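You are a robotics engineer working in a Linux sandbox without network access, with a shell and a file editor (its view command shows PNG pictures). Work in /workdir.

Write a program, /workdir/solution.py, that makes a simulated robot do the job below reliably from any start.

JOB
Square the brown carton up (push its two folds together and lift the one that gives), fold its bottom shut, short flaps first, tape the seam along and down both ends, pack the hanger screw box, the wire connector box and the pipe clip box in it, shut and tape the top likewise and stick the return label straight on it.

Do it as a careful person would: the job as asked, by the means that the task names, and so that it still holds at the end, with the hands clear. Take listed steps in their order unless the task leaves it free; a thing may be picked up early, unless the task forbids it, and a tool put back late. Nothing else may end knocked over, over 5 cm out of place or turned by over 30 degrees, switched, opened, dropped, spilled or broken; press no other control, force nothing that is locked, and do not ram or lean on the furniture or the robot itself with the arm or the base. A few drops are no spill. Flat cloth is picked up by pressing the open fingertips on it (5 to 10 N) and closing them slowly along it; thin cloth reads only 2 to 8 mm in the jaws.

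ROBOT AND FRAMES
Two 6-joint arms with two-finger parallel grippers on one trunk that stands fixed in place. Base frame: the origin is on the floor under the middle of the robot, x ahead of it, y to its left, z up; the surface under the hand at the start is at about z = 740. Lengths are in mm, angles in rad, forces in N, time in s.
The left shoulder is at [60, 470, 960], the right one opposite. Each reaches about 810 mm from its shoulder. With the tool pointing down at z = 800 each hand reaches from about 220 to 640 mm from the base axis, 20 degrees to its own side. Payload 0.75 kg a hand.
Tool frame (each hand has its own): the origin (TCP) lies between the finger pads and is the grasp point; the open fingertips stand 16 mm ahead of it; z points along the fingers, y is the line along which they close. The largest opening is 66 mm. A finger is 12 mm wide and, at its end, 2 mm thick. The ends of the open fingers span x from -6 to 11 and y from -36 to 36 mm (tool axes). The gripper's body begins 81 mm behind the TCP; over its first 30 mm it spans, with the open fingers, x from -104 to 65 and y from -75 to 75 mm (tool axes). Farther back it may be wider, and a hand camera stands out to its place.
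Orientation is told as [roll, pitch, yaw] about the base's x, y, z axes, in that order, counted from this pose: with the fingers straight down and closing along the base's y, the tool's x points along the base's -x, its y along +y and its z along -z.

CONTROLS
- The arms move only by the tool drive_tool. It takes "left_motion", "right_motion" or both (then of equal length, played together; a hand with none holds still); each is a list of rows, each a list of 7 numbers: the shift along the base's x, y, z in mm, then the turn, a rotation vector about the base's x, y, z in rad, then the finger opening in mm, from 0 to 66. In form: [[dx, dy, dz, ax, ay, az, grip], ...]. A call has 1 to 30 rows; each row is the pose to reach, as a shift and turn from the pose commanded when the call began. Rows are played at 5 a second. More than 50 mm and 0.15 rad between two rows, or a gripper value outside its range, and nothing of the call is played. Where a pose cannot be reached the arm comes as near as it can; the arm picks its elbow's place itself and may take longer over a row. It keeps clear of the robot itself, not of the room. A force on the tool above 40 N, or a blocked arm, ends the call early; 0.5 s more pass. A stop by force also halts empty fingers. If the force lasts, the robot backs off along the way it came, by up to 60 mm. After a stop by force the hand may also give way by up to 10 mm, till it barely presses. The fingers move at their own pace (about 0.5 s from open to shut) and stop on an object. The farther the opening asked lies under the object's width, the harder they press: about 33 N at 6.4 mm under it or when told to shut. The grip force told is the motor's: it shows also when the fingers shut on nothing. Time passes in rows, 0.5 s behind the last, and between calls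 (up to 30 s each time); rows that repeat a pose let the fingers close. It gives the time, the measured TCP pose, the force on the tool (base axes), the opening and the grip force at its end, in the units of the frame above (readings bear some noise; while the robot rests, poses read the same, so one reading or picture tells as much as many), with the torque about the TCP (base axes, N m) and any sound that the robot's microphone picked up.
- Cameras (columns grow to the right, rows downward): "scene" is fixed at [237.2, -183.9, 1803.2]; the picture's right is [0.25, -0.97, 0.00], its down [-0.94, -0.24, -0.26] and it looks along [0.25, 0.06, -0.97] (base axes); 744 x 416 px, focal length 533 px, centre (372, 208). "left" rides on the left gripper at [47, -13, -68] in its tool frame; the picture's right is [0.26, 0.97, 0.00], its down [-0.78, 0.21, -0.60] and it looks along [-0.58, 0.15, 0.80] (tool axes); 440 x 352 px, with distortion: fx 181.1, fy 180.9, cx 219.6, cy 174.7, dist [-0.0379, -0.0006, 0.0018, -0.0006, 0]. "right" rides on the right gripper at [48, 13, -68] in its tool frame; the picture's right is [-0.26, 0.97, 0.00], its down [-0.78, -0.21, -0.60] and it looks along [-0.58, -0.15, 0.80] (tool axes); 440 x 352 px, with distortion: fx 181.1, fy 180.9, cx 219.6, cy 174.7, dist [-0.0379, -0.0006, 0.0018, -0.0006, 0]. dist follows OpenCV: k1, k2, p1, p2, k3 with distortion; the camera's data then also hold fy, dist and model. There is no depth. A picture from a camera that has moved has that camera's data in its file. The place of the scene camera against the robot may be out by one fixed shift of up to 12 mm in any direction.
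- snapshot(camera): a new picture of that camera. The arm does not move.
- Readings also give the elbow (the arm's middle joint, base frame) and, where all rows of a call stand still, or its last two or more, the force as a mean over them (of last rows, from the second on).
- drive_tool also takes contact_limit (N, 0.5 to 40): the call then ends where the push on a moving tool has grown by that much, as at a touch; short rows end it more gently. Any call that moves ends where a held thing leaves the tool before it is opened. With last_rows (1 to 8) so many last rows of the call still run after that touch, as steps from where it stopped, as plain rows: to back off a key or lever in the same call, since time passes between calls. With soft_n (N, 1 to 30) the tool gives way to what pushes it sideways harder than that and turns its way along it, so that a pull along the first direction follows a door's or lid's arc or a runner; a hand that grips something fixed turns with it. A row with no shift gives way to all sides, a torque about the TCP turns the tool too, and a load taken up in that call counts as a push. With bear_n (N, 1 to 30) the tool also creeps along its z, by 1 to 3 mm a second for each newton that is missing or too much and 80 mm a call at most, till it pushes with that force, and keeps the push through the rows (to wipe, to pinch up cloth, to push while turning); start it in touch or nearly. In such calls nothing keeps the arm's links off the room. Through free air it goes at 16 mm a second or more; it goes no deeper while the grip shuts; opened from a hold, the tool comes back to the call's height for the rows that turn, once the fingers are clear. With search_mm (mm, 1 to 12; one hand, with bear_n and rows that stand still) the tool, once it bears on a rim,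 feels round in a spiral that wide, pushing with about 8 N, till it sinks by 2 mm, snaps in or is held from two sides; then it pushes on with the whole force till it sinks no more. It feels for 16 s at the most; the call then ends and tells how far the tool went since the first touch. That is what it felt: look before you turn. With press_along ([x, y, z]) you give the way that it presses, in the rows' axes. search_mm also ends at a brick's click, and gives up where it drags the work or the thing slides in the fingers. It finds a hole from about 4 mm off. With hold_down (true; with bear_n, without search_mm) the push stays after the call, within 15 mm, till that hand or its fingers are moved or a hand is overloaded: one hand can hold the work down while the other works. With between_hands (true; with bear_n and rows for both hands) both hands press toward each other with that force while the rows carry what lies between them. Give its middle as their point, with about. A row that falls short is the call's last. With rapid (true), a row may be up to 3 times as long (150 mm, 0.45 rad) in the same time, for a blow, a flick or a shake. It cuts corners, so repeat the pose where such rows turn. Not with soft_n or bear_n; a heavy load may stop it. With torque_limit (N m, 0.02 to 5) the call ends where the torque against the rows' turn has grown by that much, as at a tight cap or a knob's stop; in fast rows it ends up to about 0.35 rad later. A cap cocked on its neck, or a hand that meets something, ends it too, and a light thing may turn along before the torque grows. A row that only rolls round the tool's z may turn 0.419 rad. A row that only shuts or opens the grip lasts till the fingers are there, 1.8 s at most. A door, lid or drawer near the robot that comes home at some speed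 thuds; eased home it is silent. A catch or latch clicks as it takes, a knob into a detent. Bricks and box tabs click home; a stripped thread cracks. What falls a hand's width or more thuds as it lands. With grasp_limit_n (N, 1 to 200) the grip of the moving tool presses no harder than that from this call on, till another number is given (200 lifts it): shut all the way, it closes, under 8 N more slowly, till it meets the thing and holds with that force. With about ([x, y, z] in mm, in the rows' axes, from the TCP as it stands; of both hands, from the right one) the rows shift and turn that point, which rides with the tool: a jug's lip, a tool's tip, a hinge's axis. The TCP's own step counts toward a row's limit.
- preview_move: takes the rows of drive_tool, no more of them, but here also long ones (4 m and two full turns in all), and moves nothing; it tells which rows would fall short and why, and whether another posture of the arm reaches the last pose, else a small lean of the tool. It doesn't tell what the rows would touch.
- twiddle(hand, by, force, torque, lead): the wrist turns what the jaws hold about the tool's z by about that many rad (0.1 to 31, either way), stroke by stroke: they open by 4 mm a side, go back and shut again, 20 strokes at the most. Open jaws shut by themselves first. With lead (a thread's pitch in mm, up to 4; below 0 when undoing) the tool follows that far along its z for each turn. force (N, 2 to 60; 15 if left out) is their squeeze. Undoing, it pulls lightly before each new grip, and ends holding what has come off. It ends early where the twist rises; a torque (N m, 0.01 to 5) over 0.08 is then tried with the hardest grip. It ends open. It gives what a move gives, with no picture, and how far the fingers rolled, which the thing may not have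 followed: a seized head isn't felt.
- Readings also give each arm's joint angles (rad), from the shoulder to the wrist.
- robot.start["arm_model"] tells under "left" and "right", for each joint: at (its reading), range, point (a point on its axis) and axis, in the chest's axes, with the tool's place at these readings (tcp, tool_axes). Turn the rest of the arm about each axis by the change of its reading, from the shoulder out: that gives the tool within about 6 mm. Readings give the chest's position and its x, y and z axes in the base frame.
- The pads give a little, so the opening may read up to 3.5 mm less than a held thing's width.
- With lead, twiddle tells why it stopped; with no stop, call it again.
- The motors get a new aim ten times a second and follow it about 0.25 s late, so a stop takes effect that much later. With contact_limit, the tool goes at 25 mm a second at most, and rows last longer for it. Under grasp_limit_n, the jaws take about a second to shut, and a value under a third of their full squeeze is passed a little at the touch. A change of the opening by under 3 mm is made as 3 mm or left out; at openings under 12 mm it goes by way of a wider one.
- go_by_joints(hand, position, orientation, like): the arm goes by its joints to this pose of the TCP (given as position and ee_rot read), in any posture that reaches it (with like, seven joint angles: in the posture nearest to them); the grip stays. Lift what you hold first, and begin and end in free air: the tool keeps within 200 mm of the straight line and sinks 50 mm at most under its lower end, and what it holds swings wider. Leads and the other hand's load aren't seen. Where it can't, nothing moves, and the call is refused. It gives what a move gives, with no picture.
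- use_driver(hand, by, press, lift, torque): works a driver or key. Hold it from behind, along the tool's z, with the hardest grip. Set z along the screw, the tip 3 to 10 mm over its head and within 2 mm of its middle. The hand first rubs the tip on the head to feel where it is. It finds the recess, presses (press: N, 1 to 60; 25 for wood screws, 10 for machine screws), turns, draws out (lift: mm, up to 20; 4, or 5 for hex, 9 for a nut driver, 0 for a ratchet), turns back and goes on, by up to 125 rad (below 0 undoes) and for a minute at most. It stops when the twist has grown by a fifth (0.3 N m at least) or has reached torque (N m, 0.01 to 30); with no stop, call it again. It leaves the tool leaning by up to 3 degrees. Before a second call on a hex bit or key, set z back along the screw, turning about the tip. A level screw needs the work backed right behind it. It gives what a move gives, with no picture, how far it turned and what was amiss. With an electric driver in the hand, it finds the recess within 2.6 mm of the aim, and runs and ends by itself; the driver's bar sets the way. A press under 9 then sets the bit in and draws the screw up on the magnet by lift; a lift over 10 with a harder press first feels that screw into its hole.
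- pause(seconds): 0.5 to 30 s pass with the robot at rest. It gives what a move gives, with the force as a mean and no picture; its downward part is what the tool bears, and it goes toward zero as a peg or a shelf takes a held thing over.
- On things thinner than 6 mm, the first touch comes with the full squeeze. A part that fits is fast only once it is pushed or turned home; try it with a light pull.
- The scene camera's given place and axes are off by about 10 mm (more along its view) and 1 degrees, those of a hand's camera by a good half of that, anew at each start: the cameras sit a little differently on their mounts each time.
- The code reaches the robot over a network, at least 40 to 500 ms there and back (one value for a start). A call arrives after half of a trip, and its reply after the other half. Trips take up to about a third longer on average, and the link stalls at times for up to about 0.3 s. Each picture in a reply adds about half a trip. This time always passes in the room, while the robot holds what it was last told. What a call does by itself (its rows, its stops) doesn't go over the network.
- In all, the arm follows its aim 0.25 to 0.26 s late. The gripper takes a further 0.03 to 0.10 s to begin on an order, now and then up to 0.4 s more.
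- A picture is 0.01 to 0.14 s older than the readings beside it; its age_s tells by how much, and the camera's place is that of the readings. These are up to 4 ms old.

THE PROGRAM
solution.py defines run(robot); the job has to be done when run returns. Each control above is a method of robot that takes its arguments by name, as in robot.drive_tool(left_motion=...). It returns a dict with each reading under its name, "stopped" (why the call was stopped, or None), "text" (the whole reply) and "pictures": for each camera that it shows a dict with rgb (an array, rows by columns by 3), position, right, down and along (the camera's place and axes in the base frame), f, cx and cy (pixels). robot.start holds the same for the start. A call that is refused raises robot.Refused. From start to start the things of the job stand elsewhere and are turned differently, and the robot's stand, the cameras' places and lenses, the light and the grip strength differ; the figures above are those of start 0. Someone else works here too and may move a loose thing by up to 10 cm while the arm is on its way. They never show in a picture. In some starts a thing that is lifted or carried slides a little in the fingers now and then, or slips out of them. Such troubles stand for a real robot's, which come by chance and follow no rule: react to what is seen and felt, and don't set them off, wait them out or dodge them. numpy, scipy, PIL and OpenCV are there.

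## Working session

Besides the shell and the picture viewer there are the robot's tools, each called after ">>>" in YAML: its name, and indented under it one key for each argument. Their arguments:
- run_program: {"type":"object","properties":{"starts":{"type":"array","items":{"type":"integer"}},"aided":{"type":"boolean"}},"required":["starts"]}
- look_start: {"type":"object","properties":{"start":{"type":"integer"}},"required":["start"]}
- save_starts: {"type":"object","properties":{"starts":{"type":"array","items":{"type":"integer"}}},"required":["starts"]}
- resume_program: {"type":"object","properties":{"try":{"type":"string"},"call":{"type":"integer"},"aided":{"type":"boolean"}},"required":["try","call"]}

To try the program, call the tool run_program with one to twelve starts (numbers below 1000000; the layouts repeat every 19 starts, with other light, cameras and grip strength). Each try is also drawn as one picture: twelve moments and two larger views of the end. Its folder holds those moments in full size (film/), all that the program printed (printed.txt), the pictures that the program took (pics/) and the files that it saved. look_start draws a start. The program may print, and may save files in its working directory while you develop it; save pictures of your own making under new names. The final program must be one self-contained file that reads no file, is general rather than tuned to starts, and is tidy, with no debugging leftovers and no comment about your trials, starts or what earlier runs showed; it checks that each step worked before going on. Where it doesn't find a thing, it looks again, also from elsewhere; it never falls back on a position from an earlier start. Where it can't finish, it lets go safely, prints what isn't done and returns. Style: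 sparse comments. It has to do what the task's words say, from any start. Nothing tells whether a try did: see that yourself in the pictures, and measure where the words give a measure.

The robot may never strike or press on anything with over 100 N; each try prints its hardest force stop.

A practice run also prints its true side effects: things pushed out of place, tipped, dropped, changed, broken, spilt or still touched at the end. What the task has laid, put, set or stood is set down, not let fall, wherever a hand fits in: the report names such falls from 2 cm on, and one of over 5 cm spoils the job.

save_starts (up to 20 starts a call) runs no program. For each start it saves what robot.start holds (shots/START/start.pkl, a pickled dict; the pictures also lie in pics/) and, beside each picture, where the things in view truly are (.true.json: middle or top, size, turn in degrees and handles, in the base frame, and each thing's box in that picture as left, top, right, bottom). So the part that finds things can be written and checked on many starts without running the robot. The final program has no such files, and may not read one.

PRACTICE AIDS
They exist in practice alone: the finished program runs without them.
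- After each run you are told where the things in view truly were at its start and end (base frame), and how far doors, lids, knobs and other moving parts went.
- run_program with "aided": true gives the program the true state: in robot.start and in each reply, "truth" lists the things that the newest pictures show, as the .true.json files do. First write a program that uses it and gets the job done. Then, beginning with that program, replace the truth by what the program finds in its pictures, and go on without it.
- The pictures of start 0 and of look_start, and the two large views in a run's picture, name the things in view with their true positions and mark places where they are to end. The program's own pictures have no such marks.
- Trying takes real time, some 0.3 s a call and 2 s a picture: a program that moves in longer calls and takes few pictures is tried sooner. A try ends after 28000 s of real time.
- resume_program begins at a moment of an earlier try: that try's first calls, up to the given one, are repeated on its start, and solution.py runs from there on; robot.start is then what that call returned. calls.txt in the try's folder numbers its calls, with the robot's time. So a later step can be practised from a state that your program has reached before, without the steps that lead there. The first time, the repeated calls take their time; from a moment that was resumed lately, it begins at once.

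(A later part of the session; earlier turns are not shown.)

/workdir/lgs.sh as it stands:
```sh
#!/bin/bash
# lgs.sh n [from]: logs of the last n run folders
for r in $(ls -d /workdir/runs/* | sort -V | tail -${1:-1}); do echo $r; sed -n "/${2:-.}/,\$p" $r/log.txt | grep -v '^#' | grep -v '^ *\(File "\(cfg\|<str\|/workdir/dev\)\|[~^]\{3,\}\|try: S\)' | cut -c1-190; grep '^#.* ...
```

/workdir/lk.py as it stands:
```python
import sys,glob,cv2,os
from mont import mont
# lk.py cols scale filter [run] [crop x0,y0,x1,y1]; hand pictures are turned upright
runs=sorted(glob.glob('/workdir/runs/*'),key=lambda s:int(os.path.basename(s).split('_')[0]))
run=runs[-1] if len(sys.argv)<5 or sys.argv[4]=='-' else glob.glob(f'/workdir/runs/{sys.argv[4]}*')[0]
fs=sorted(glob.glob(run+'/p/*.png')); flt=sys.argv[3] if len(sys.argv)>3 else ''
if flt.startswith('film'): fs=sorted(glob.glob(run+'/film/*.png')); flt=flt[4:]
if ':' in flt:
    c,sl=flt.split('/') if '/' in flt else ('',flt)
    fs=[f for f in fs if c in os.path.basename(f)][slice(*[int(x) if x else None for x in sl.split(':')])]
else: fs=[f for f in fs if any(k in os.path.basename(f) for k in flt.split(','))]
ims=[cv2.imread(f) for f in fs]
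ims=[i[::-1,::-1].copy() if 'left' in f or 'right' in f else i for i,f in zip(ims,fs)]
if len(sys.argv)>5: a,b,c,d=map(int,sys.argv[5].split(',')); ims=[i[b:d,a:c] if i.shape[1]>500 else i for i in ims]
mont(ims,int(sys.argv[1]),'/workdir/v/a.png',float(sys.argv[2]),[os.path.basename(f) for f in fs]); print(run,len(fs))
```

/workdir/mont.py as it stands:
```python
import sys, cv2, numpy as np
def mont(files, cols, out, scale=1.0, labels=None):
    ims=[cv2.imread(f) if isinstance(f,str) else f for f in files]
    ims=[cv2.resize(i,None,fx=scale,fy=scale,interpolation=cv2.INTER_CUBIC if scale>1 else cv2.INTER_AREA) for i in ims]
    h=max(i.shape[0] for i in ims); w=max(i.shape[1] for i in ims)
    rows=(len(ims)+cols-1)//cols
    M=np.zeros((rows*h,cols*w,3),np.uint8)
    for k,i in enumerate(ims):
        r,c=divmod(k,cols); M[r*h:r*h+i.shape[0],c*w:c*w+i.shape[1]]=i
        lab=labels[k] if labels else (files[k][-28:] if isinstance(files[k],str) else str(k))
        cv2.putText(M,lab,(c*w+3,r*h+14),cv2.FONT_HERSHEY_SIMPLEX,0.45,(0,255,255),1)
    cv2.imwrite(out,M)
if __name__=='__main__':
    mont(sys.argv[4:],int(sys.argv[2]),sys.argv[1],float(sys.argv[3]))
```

```bash
cd /workdir; ./lgs.sh 3 "== square"
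```

```text
/workdir/runs/100_start1
== square @call 63 pics 12 clock 110 real 130
== stand_up @call 93 pics 12 clock 165 real 209
  lying (377,84,744) 88.0 [41.1]
base {'left': 270, 'right': 120}
span 126.5 [array([61.9, 12.7,  3.1]), array([-64.6,  15.4,   2.7])]
goal [413. -60. 875.] 90 False
Traceback (most recent call last):
  File "/workdir/src/d_steps.py", line 248, in stand_up
    self.carry(hold, Thing(level(goal.at(0, 18), ON_FLAPS), goal.az), 90)
  File "/workdir/src/d_steps.py", line 237, in carry
    log('goal', goal.c, goal.az, held); assert held
AssertionError

== end @call 104 pics 13 clock 186 real 237
/workdir/runs/100_start3
== square @call 114 pics 17 clock 223 real 260
== stand_up @call 146 pics 17 clock 289 real 350
  lying (341,-221,744) 100.0 [88.2, 88.2]
base {'left': 240, 'right': 120}
span 245.2 [array([118.1,   8.9,  -0.3]), array([-127. ,    3.9,   -5.2])]
goal [413. -60. 875.] 90 True
== shut @call 164 pics 18 clock 332 real 408
  standing (408,-67,875) 86.0 {'left': 1.3, 'right': -0.0, 'front': 0.3} 921.0 [92.8]
   deep (403,-65,875) 86.0 {'left': 160.9, 'right': 162.4, 'front': 0.3, 'back': -0.8} 921.0 [89.1]
== long @call 189 pics 20 clock 374 real 469
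  standing (403,-65,875) 86.0 {'right': 96.4, 'front': 0.3} 921.0 [89.2]
  standing (397,-55,875) 90.0 {'left': 95.1, 'right': 96.4, 'front': 6.5, 'back': 21.2} 929.0 [87.7]
  standing (396,-55,875) 90.0 {'left': 95.1, 'right': 96.4, 'front': 6.2, 'back': 39.8} 929.0 [87.7]
  standing (392,-52,875) 92.0 {'left': 95.1, 'right': 96.4, 'front': 6.0, 'back': 45.5} 925.0 [87.7]
  standing (398,-53,875) 91.0 {'left': 95.1, 'right': 96.3, 'front': 0.4, 'back': 69.2} 920.0 [87.7]
  swung 91.5 35.7 69.2
   first (405,-54,875) 91.0 {'left': 95.1, 'right': 96.3, 'front': -0.2, 'back': 34.2} 923.0 [87.7]
Traceback (most recent call last):
  File "/workdir/src/d_steps.py", line 656, in shut
    self.fold_long(height)
  File "/workdir/src/d_steps.py", line 338, in fold_long
    k = self.report('first'); assert job_ok(self)
AssertionError

== end @call 213 pics 26 clock 414 real 541
/workdir/runs/100_start10
== square @call 102 pics 15 clock 188 real 209
== stand_up @call 132 pics 15 clock 250 real 297
  lying (361,-137,744) 101.0 [89.3]
base {'left': 240, 'right': 120}
span 258.2 [array([123.2,   5.1,   0.4]), array([-134.9,    9.1,   -2.4])]
goal [403. -60. 875.] 90 True
== shut @call 150 pics 16 clock 293 real 354
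  standing (388,-62,875) 88.0 {'left': 0.0, 'right': -0.6, 'front': 0.4} 921.0 [91.9]
   deep (383,-61,875) 88.0 {'left': 162.3, 'right': 160.3, 'front': 0.4, 'back': 0.0} 921.0 [90.8]
== long @call 175 pics 18 clock 335 real 411
  standing (383,-61,875) 88.0 {'right': 95.2, 'front': 0.4} 921.0 []
  standing (383,-48,875) 95.0 {'left': 96.2, 'right': 95.1, 'front': 0.1, 'back': 27.4} 926.0 [89.1]
  standing (380,-47,875) 96.0 {'left': 96.2, 'right': 95.1, 'front': 0.6, 'back': 37.7} 926.0 [90.4]
  standing (380,-49,875) 94.0 {'left': 96.1, 'right': 95.1, 'front': -1.9, 'back': 57.8} 921.0 [90.2]
  swung 56.6 42.6 57.8
   first (393,-50,875) 94.0 {'left': 104.0, 'right': 95.2, 'front': -7.5, 'back': 90.5} 921.0 [89.3]
  standing (393,-50,875) 94.0 {'left': 104.0, 'right': 95.2, 'front': -7.5, 'back': 90.5} 921.0 [89.3]
  standing (403,-49,875) 94.0 {'left': 105.5, 'right': 106.1, 'front': 23.0, 'back': 91.2} 921.0 [89.9]
  standing (403,-49,875) 94.0 {'left': 105.5, 'right': 105.9, 'front': 38.0, 'back': 91.2} 921.0 [89.9]
  standing (403,-49,875) 94.0 {'left': 105.5, 'right': 105.6, 'front': 56.4, 'back': 91.2} 921.0 [89.9]
  swung 60.2 40.9 56.4
   last (403,-49,875) 94.0 {'left': 107.3, 'right': 107.3, 'front': 91.3, 'back': 91.3} 921.0 [90.0]
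  standing (403,-49,875) 94.0 {'left': 107.6, 'right': 107.6, 'front': 91.3, 'back': 91.3} 921.0 [90.0]
   straddled (392,-50,875) 94.0 {'left': 98.2, 'right': 98.3, 'front': 90.7, 'back': 90.7} 921.0 [89.9]
[68.1  4.8 56.9]
== tape @call 228 pics 30 clock 427 real 567
   held (392,-50,875) 94.0 {'left': 98.1, 'right': 98.1, 'front': 90.7, 'back': 90.7} 921.0 [89.9]
  standing (392,-50,875) 94.0 {'left': 98.1, 'right': 98.1, 'front': 90.7, 'back': 90.7} 921.0 [89.9]
== strip1 @call 239 pics 32 clock 450 real 603
off [-3.   4.1  8.3] [122.1 -31.  217.7]
== pass1 @call 260 pics 35 clock 488 real 671
== strip2 @call 278 pics 36 clock 525 real 722
  standing (387,-32,875) 92.0 {'left': 98.1, 'right': 98.2, 'front': 90.7, 'back': 90.7} 921.0 [89.9]
off [-6.  13.4 25.5] [-15.4  31.  230.4]
== pass2 @call 299 pics 39 clock 565 real 781
== back @call 314 pics 40 clock 598 real 823
== turn_over @call 325 pics 40 clock 626 real 853
  standing (388,-43,875) 91.0 {'right': 97.8} 921.0 []
base {'left': 300, 'right': 60}
span 253.1 [array([126.9,  14.8,  -4.2]), array([-126.2,    9.8,   -6. ])]
goal [380.   0. 811.] 90 True
== spread_flap @call 343 pics 41 clock 671 real 915
  standing (382,9,793) 75.0 {'left': -0.0, 'right': 0.0} 748.0 []
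   spread (399,14,793) 79.0 {'left': 3.7, 'right': 0.0, 'back': -42.8, 'front': -6.7} 748.0 [89.7]
== pack @call 365 pics 43 clock 717 real 983
== wire connector box @call 365 pics 43 clock 717 real 983
  standing (398,15,793) 79.0 {'left': 1.4, 'right': 0.0} 748.0 []
   at [ -3.5  22.4 106.6] [ -5.5  18.  100. ]
   at [-3.2  9.8 50.8] [-5.5 11.  53.3]
   at [-33.    1.2  34.7] [-33.    4.   38.3]
   at [-34.8   4.6   7.2] [-33.    4.    0.3]
== pipe clip box @call 382 pics 46 clock 751 real 1024
  standing (398,15,793) 79.0 {'left': 1.4, 'right': 0.0} 748.0 []
   at [ 20.8  18.8 101.1] [ 21.  18. 100.]
   at [24.3 14.1 53.2] [21.  11.  50.6]
   at [41.9 -2.9 19.2] [42.   4.  35.6]
   at [42.   2.6 11.6] [42.   4.  -2.4]
   at [ 9.7  6.9 -6.9] [ 8.   4.  -4.4]
== hanger screw box @call 403 pics 49 clock 791 real 1072
  standing (398,15,793) 79.0 {'left': 1.4, 'right': 0.0} 748.0 []
   at [ -9.   20.5 106.1] [ -9.5  18.  100. ]
   at [-9.3  7.4 74.3] [-9.5 11.  94. ]
   at [-33.5   3.8  93.8] [-32.   4.  79.]
   at [-32.4   3.8  46.6] [-32.   4.  41.]
== shut @call 425 pics 53 clock 831 real 1118
  standing (398,15,793) 79.0 {'left': 1.4, 'right': 0.0} 748.0 []
   deep ? 79.0 {'left': 162.0, 'right': 97.1, 'back': -23.5, 'front': -1.4} 748.0 [89.7]
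== long @call 449 pics 55 clock 874 real 1199
  standing (401,19,793) 79.6 {'left': 98.3, 'right': 97.7, 'back': -23.5, 'front': -1.4} 748.0 [89.7]
  standing (418,14,793) 73.2 {'left': 98.2, 'right': 97.8, 'back': -23.5, 'front': 16.0} 748.0 [89.8]
  standing (431,7,793) 67.0 {'left': 98.2, 'right': 97.9, 'back': -23.5, 'front': 18.3} 748.0 [89.7]
  standing (433,3,793) 68.3 {'left': 98.2, 'right': 97.3, 'back': -23.5, 'front': 18.4} 748.0 [89.7]
  standing (433,2,793) 68.3 {'left': 98.2, 'right': 97.2, 'back': -23.5, 'front': 28.1} 748.0 [89.7]
  standing (432,2,793) 68.3 {'left': 98.2, 'right': 96.7, 'back': -23.5, 'front': 46.1} 748.0 [89.7]
  swung 78.2 47.0 46.1
   first ? 68.3 {'left': 98.2, 'right': 96.4, 'back': -23.5, 'front': 90.6} 748.0 [89.7]
  standing (432,2,793) 68.3 {'left': 98.2, 'right': 90.0, 'back': -23.5, 'front': 90.3} 748.0 [89.7]
  standing (432,2,793) 68.3 {'left': 98.2, 'right': 89.7, 'back': -23.5, 'front': 89.9} 748.0 [89.8]
  standing (433,2,793) 68.3 {'left': 98.2, 'right': 89.7, 'back': -23.4, 'front': 89.9} 748.0 [89.8]
  standing (433,2,793) 68.3 {'left': 98.2, 'right': 89.7, 'back': -23.4, 'front': 89.9} 748.0 [89.8]
  standing (433,2,793) 68.3 {'left': 98.2, 'right': 89.7, 'back': -23.4, 'front': 89.9} 748.0 [89.8]
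  standing (433,2,793) 68.3 {'left': 98.2, 'right': 89.7, 'back': -23.4, 'front': 89.9} 748.0 [89.8]
  standing (433,2,793) 68.3 {'left': 98.2, 'right': 89.7, 'back': -23.4, 'front': 89.9} 748.0 [89.8]
  standing (433,2,793) 68.3 {'left': 98.2, 'right': 89.7, 'back': -23.4, 'front': 89.9} 748.0 [89.8]
  standing (433,2,793) 68.3 {'left': 98.2, 'right': 89.7, 'back': -23.4, 'front': 89.9} 748.0 [89.8]
  standing (433,2,793) 68.3 {'left': 98.2, 'right': 89.7, 'back': -23.4, 'front': 89.9} 748.0 [89.8]
Traceback (most recent call last):
  File "/workdir/src/d_steps.py", line 656, in shut
    self.fold_long(height)
  File "/workdir/src/d_steps.py", line 348, in fold_long
    self.swing_flap(last, angles[last])
  File "/workdir/src/d_steps.py", line 319, in swing_flap
    raise Failed(f'the {flap} flap would not fold')
sol.Failed: the back flap would not fold

== end @call 501 pics 72 clock 950 real 1386
#49 R(366,-145,794) lag(2,4,-25) F(-3,-3,1) g66 cont18 !!stopped in row 3 (right hand): the force on the tool changed by as muc
#57 R(367,-144,793) lag(-4,-5,-28) F(0,1,3) g66 cont18 !!stopped in row 3 (right hand): the force on the tool changed by as muc
#460 L(368,43,920) lag(42,0,-9) F(7,-6,2) g0 !!stopped in row 3 (left hand): the force on the tool passed its limit a
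```

```bash
cd /workdir && sed -n '/== long @call 449/,$p' runs/100_start10/log.txt | cut -c1-120 | head -62; python3 lk.py 4 1.3 0449,0450,0456,0458,0461,0463,0467,0472,0478,0481,0484,0490 100_start10 200,60,520,340
```

```text
== long @call 449 pics 55 clock 874 real 1199
  standing (401,19,793) 79.6 {'left': 98.3, 'right': 97.7, 'back': -23.5, 'front': -1.4} 748.0 [89.7]
#451 L(288,69,983) lag(3,-3,5) F(-3,4,2) g0
#452 L(290,67,958) lag(1,-1,2) F(2,-1,4) g0
#453 L(291,65,923) lag(1,-0,2) F(2,-1,4) g0
#454 L(310,63,917) lag(6,-3,6) F(-9,8,2) g0
#455 L(327,55,920) lag(13,1,8) F(-14,12,3) g0
#456 L(347,51,922) lag(16,1,7) F(-19,16,4) g0
  standing (418,14,793) 73.2 {'left': 98.2, 'right': 97.8, 'back': -23.5, 'front': 16.0} 748.0 [89.8]
#458 L(370,47,921) lag(17,0,-0) F(-25,24,14) g0
  standing (431,7,793) 67.0 {'left': 98.2, 'right': 97.9, 'back': -23.5, 'front': 18.3} 748.0 [89.7]
#460 L(368,43,920) lag(42,0,-9) F(7,-6,2) g0 !!stopped in row 3 (left hand): the force on the tool passed its limit a
  standing (433,3,793) 68.3 {'left': 98.2, 'right': 97.3, 'back': -23.5, 'front': 18.4} 748.0 [89.7]
#462 L(381,36,916) lag(11,2,-4) F(-17,14,5) g0
  standing (433,2,793) 68.3 {'left': 98.2, 'right': 97.2, 'back': -23.5, 'front': 28.1} 748.0 [89.7]
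#464 L(397,30,903) lag(15,5,-1) F(-16,10,2) g0
  standing (432,2,793) 68.3 {'left': 98.2, 'right': 96.7, 'back': -23.5, 'front': 46.1} 748.0 [89.7]
  swung 78.2 47.0 46.1
#466 L(441,83,866) lag(-3,1,-12) F(2,-2,7) g0
#467 L(444,81,858) lag(-5,3,-4) F(-0,-0,15) g0 bear13
#468 L(444,81,858) lag(-6,3,0) F(-2,1,15) g0 bear13
   first ? 68.3 {'left': 98.2, 'right': 96.4, 'back': -23.5, 'front': 90.6} 748.0 [89.7]
#470 R(426,-56,899) lag(6,-1,12) F(1,0,-6) g0
  standing (432,2,793) 68.3 {'left': 98.2, 'right': 90.0, 'back': -23.5, 'front': 90.3} 748.0 [89.7]
#472 R(384,25,920) lag(6,-5,14) F(11,15,-2) g36
#473 R(383,23,906) lag(6,-3,5) F(6,8,1) g36
#474 R(392,21,886) lag(4,-4,-6) F(2,2,4) g36
#475 R(391,19,875) lag(3,-3,-5) F(1,1,4) g36
#476 R(392,21,860) lag(2,-6,10) F(-4,-7,16) g36 bear14
#477 R(392,21,860) lag(2,-6,0) F(-3,-6,17) g36 bear14
#478 L(446,104,956) lag(7,-5,32) F(0,-1,-7) g0
#479 L(534,62,961) lag(5,-7,19) F(-18,10,-3) g0
#480 L(541,59,934) lag(5,-8,16) F(-8,5,1) g0
#481 L(543,54,914) lag(4,-8,17) F(-3,1,2) g0
#482 L(543,54,912) lag(4,-8,19) F(-9,5,1) g0
#483 L(522,63,901) lag(3,-9,36) F(21,-12,-3) g0
  standing (432,2,793) 68.3 {'left': 98.2, 'right': 89.7, 'back': -23.5, 'front': 89.9} 748.0 [89.8]
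#485 L(500,71,908) lag(2,-8,35) F(18,-10,-2) g0
  standing (433,2,793) 68.3 {'left': 98.2, 'right': 89.7, 'back': -23.4, 'front': 89.9} 748.0 [89.8]
#487 L(479,79,916) lag(1,-7,33) F(16,-9,-3) g0
  standing (433,2,793) 68.3 {'left': 98.2, 'right': 89.7, 'back': -23.4, 'front': 89.9} 748.0 [89.8]
#489 L(457,88,924) lag(1,-7,31) F(15,-8,-2) g0
  standing (433,2,793) 68.3 {'left': 98.2, 'right': 89.7, 'back': -23.4, 'front': 89.9} 748.0 [89.8]
#491 L(433,96,925) lag(2,-7,30) F(13,-6,-2) g0
  standing (433,2,793) 68.3 {'left': 98.2, 'right': 89.7, 'back': -23.4, 'front': 89.9} 748.0 [89.8]
#493 L(411,106,926) lag(2,-7,28) F(12,-6,-1) g0
  standing (433,2,793) 68.3 {'left': 98.2, 'right': 89.7, 'back': -23.4, 'front': 89.9} 748.0 [89.8]
#495 L(389,115,926) lag(2,-8,27) F(12,-7,-2) g0
  standing (433,2,793) 68.3 {'left': 98.2, 'right': 89.7, 'back': -23.4, 'front': 89.9} 748.0 [89.8]
#497 L(366,122,926) lag(2,-6,25) F(10,-6,-2) g0
  standing (433,2,793) 68.3 {'left': 98.2, 'right': 89.7, 'back': -23.4, 'front': 89.9} 748.0 [89.8]
#499 L(343,132,925) lag(4,-7,24) F(10,-5,-2) g0
  standing (433,2,793) 68.3 {'left': 98.2, 'right': 89.7, 'back': -23.4, 'front': 89.9} 748.0 [89.8]
#501 L(322,141,927) lag(2,-7,22) F(8,-5,-2) g0
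Traceback (most recent call last):
  File "/workdir/dev.py", line 55, in run
    try: S.main(job)
         ~~~~~~^^^^^
  File "cfg", line 4, in main
  File "<string>", line 78, in whole
  File "<string>", line 69, in steps
  File "/workdir/src/d_steps.py", line 656, in shut
/workdir/runs/100_start10 5
```

View /workdir/v/a.png

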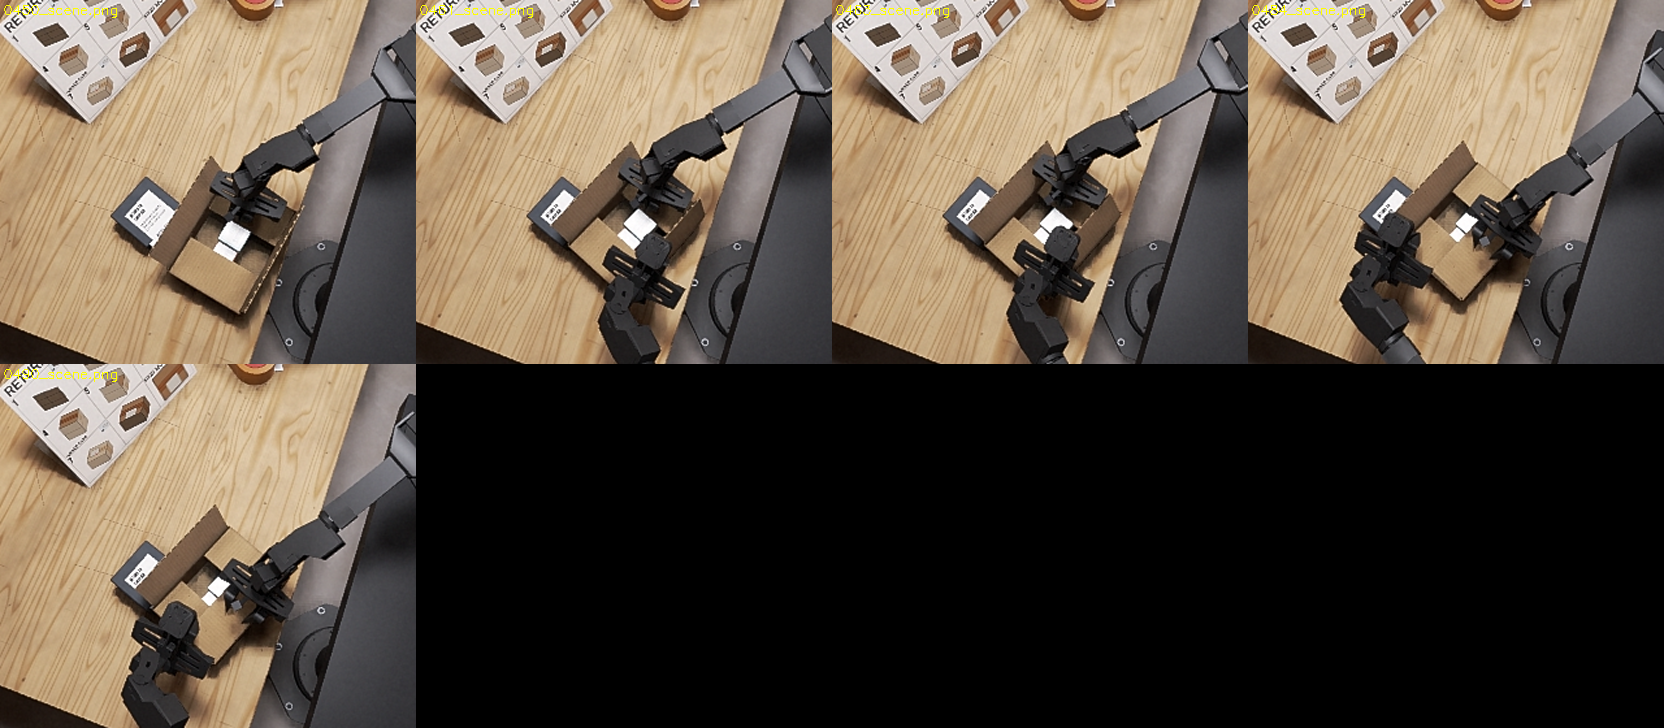

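```bash
cd /workdir && sed -n '/== drag_flat/,/== stand_up/p' runs/100_start1/log.txt | cut -c1-110 | grep -v "^#\(4[6-9]\|5\)" | tail -36;  sed -n '/== long/,$p' runs/100_start3/log.txt | cut -c1-120 | head -28; python3 lk.py 5 1.3 -5: 100_start3 260,60,520,320
```

```text
== drag_flat @call 44 pics 9 clock 74 real 86
  lying (456,-157,744) 75.0 [2.0]
  lying (390,-31,744) 91.0 [2.0]
#60 R(326,-126,875) lag(4,9,17) F(1,-0,-7) g66
#61 R(295,-465,1096) lag(-5,-5,-6) F(4,1,-1) g66
  lying (369,-33,744) 89.0 [2.0]
== square @call 63 pics 12 clock 110 real 130
#64 L(371,122,790) lag(1,-2,-9) F(2,-0,3) g0 R(363,-356,783) lag(1,0,-1) F(2,-0,3) g66
#65 L(370,124,762) lag(3,-5,-5) F(-6,5,4) g0 R(363,-356,765) lag(1,0,0) F(3,-0,3) g66
#66 L(372,120,765) lag(3,-5,-3) F(-6,4,6) g0 R(363,-356,765) lag(2,0,2) F(-2,1,2) g66
#67 L(372,119,750) lag(3,-4,11) F(-5,6,7) g0 bear6
#68 L(372,119,750) lag(3,-4,0) F(-10,13,19) g0 bear6
#69 R(361,-356,758) lag(4,1,9) F(-4,-0,6) g66 bear3
#70 R(361,-356,758) lag(4,1,0) F(-8,-2,11) g65 bear3
#71 R(365,-311,759) lag(1,16,4) F(-5,-12,5) g66 bear1
#72 R(366,-311,759) lag(-0,16,0) F(-5,-13,4) g66 bear10
#73 R(368,-311,772) lag(-2,-0,6) F(6,-8,-8) g66 bear10
#74 R(370,-309,793) lag(-4,-2,6) F(6,-10,-7) g66 bear10
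#75 R(369,-306,814) lag(-4,-3,5) F(6,-8,-6) g66 bear10
#76 R(370,-283,847) lag(0,-2,7) F(-2,-8,-4) g66 bear7
#77 R(375,-254,880) lag(-4,2,5) F(-3,-12,3) g66 bear7
#78 R(378,-212,909) lag(-7,-2,-2) F(-6,-10,7) g66 bear7
#79 R(380,-167,926) lag(-8,-6,-2) F(-4,-8,7) g66 bear7
#80 R(381,-120,929) lag(-8,-9,-0) F(-4,-5,8) g66 bear7
#81 L(378,204,857) lag(-2,1,13) F(8,-5,-5) g0
#82 R(380,-114,929) lag(-8,-12,1) F(-3,-5,11) g66 bear13
#83 R(377,-73,917) lag(-4,-14,7) F(-2,-1,10) g66 bear13
#84 R(375,-63,881) lag(-1,3,31) F(-8,-13,4) g66 bear11
#85 R(382,-53,874) lag(-7,-0,16) F(-10,-17,2) g66 bear9
#87 R(380,-54,874) lag(-6,-8,22) F(6,4,-4) g66 bear7
#88 R(373,-80,895) lag(0,-23,16) F(10,10,-4) g66 bear6
#89 R(371,-118,902) lag(1,-25,11) F(10,9,-2) g66 bear3
#90 R(370,-119,987) lag(3,-24,4) F(1,0,-6) g66
#91 L(294,471,1093) lag(-4,-1,-3) F(1,-1,-5) g0 R(296,-467,1108) lag(-6,-3,-18) F(7,-0,5) g66
== stand_up @call 93 pics 12 clock 165 real 209
== long @call 189 pics 20 clock 374 real 469
  standing (403,-65,875) 86.0 {'right': 96.4, 'front': 0.3} 921.0 [89.2]
#191 R(317,-58,1066) lag(1,1,7) F(-6,-7,-3) g66
#192 R(318,-57,1036) lag(-0,0,3) F(-0,1,4) g66
#193 R(317,-57,1002) lag(0,1,3) F(2,0,4) g66
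#194 R(317,-57,1002) lag(0,1,4) F(-2,-0,3) g2
#195 R(320,-56,1002) lag(-3,0,4) F(2,-0,14) g2 bear8
#196 L(514,9,1059) lag(1,1,12) F(-15,11,-5) g0
#197 L(520,5,1037) lag(-0,1,5) F(4,-2,5) g0
#198 L(523,9,995) lag(-3,-2,16) F(15,-10,3) g0
#199 L(522,11,996) lag(-6,-7,26) F(-6,6,-6) g0
#200 L(507,18,1001) lag(-14,-12,27) F(22,-13,1) g0
#201 L(491,24,1006) lag(-23,-17,24) F(21,-11,2) g0
#202 L(470,29,1006) lag(-26,-20,20) F(20,-8,2) g0
  standing (397,-55,875) 90.0 {'left': 95.1, 'right': 96.4, 'front': 6.5, 'back': 21.2} 929.0 [87.7]
#204 L(444,27,996) lag(-22,-16,17) F(17,-9,2) g0
  standing (396,-55,875) 90.0 {'left': 95.1, 'right': 96.4, 'front': 6.2, 'back': 39.8} 929.0 [87.7]
#206 L(434,30,988) lag(-27,-18,11) F(18,-7,3) g0
  standing (392,-52,875) 92.0 {'left': 95.1, 'right': 96.4, 'front': 6.0, 'back': 45.5} 925.0 [87.7]
#208 L(401,16,974) lag(-6,-4,11) F(12,-8,2) g0
  standing (398,-53,875) 91.0 {'left': 95.1, 'right': 96.3, 'front': 0.4, 'back': 69.2} 920.0 [87.7]
  swung 91.5 35.7 69.2
#210 L(395,14,953) lag(-4,-1,-4) F(1,3,12) g0
#211 L(396,15,952) lag(-5,-2,-3) F(-0,5,15) g0 bear13
#212 R(318,-57,990) lag(-1,4,11) F(-1,-0,3) g66
   first (405,-54,875) 91.0 {'left': 95.1, 'right': 96.3, 'front': -0.2, 'back': 34.2} 923.0 [87.7]
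Traceback (most recent call last):
  File "/workdir/dev.py", line 55, in run
/workdir/runs/100_start3 5
```

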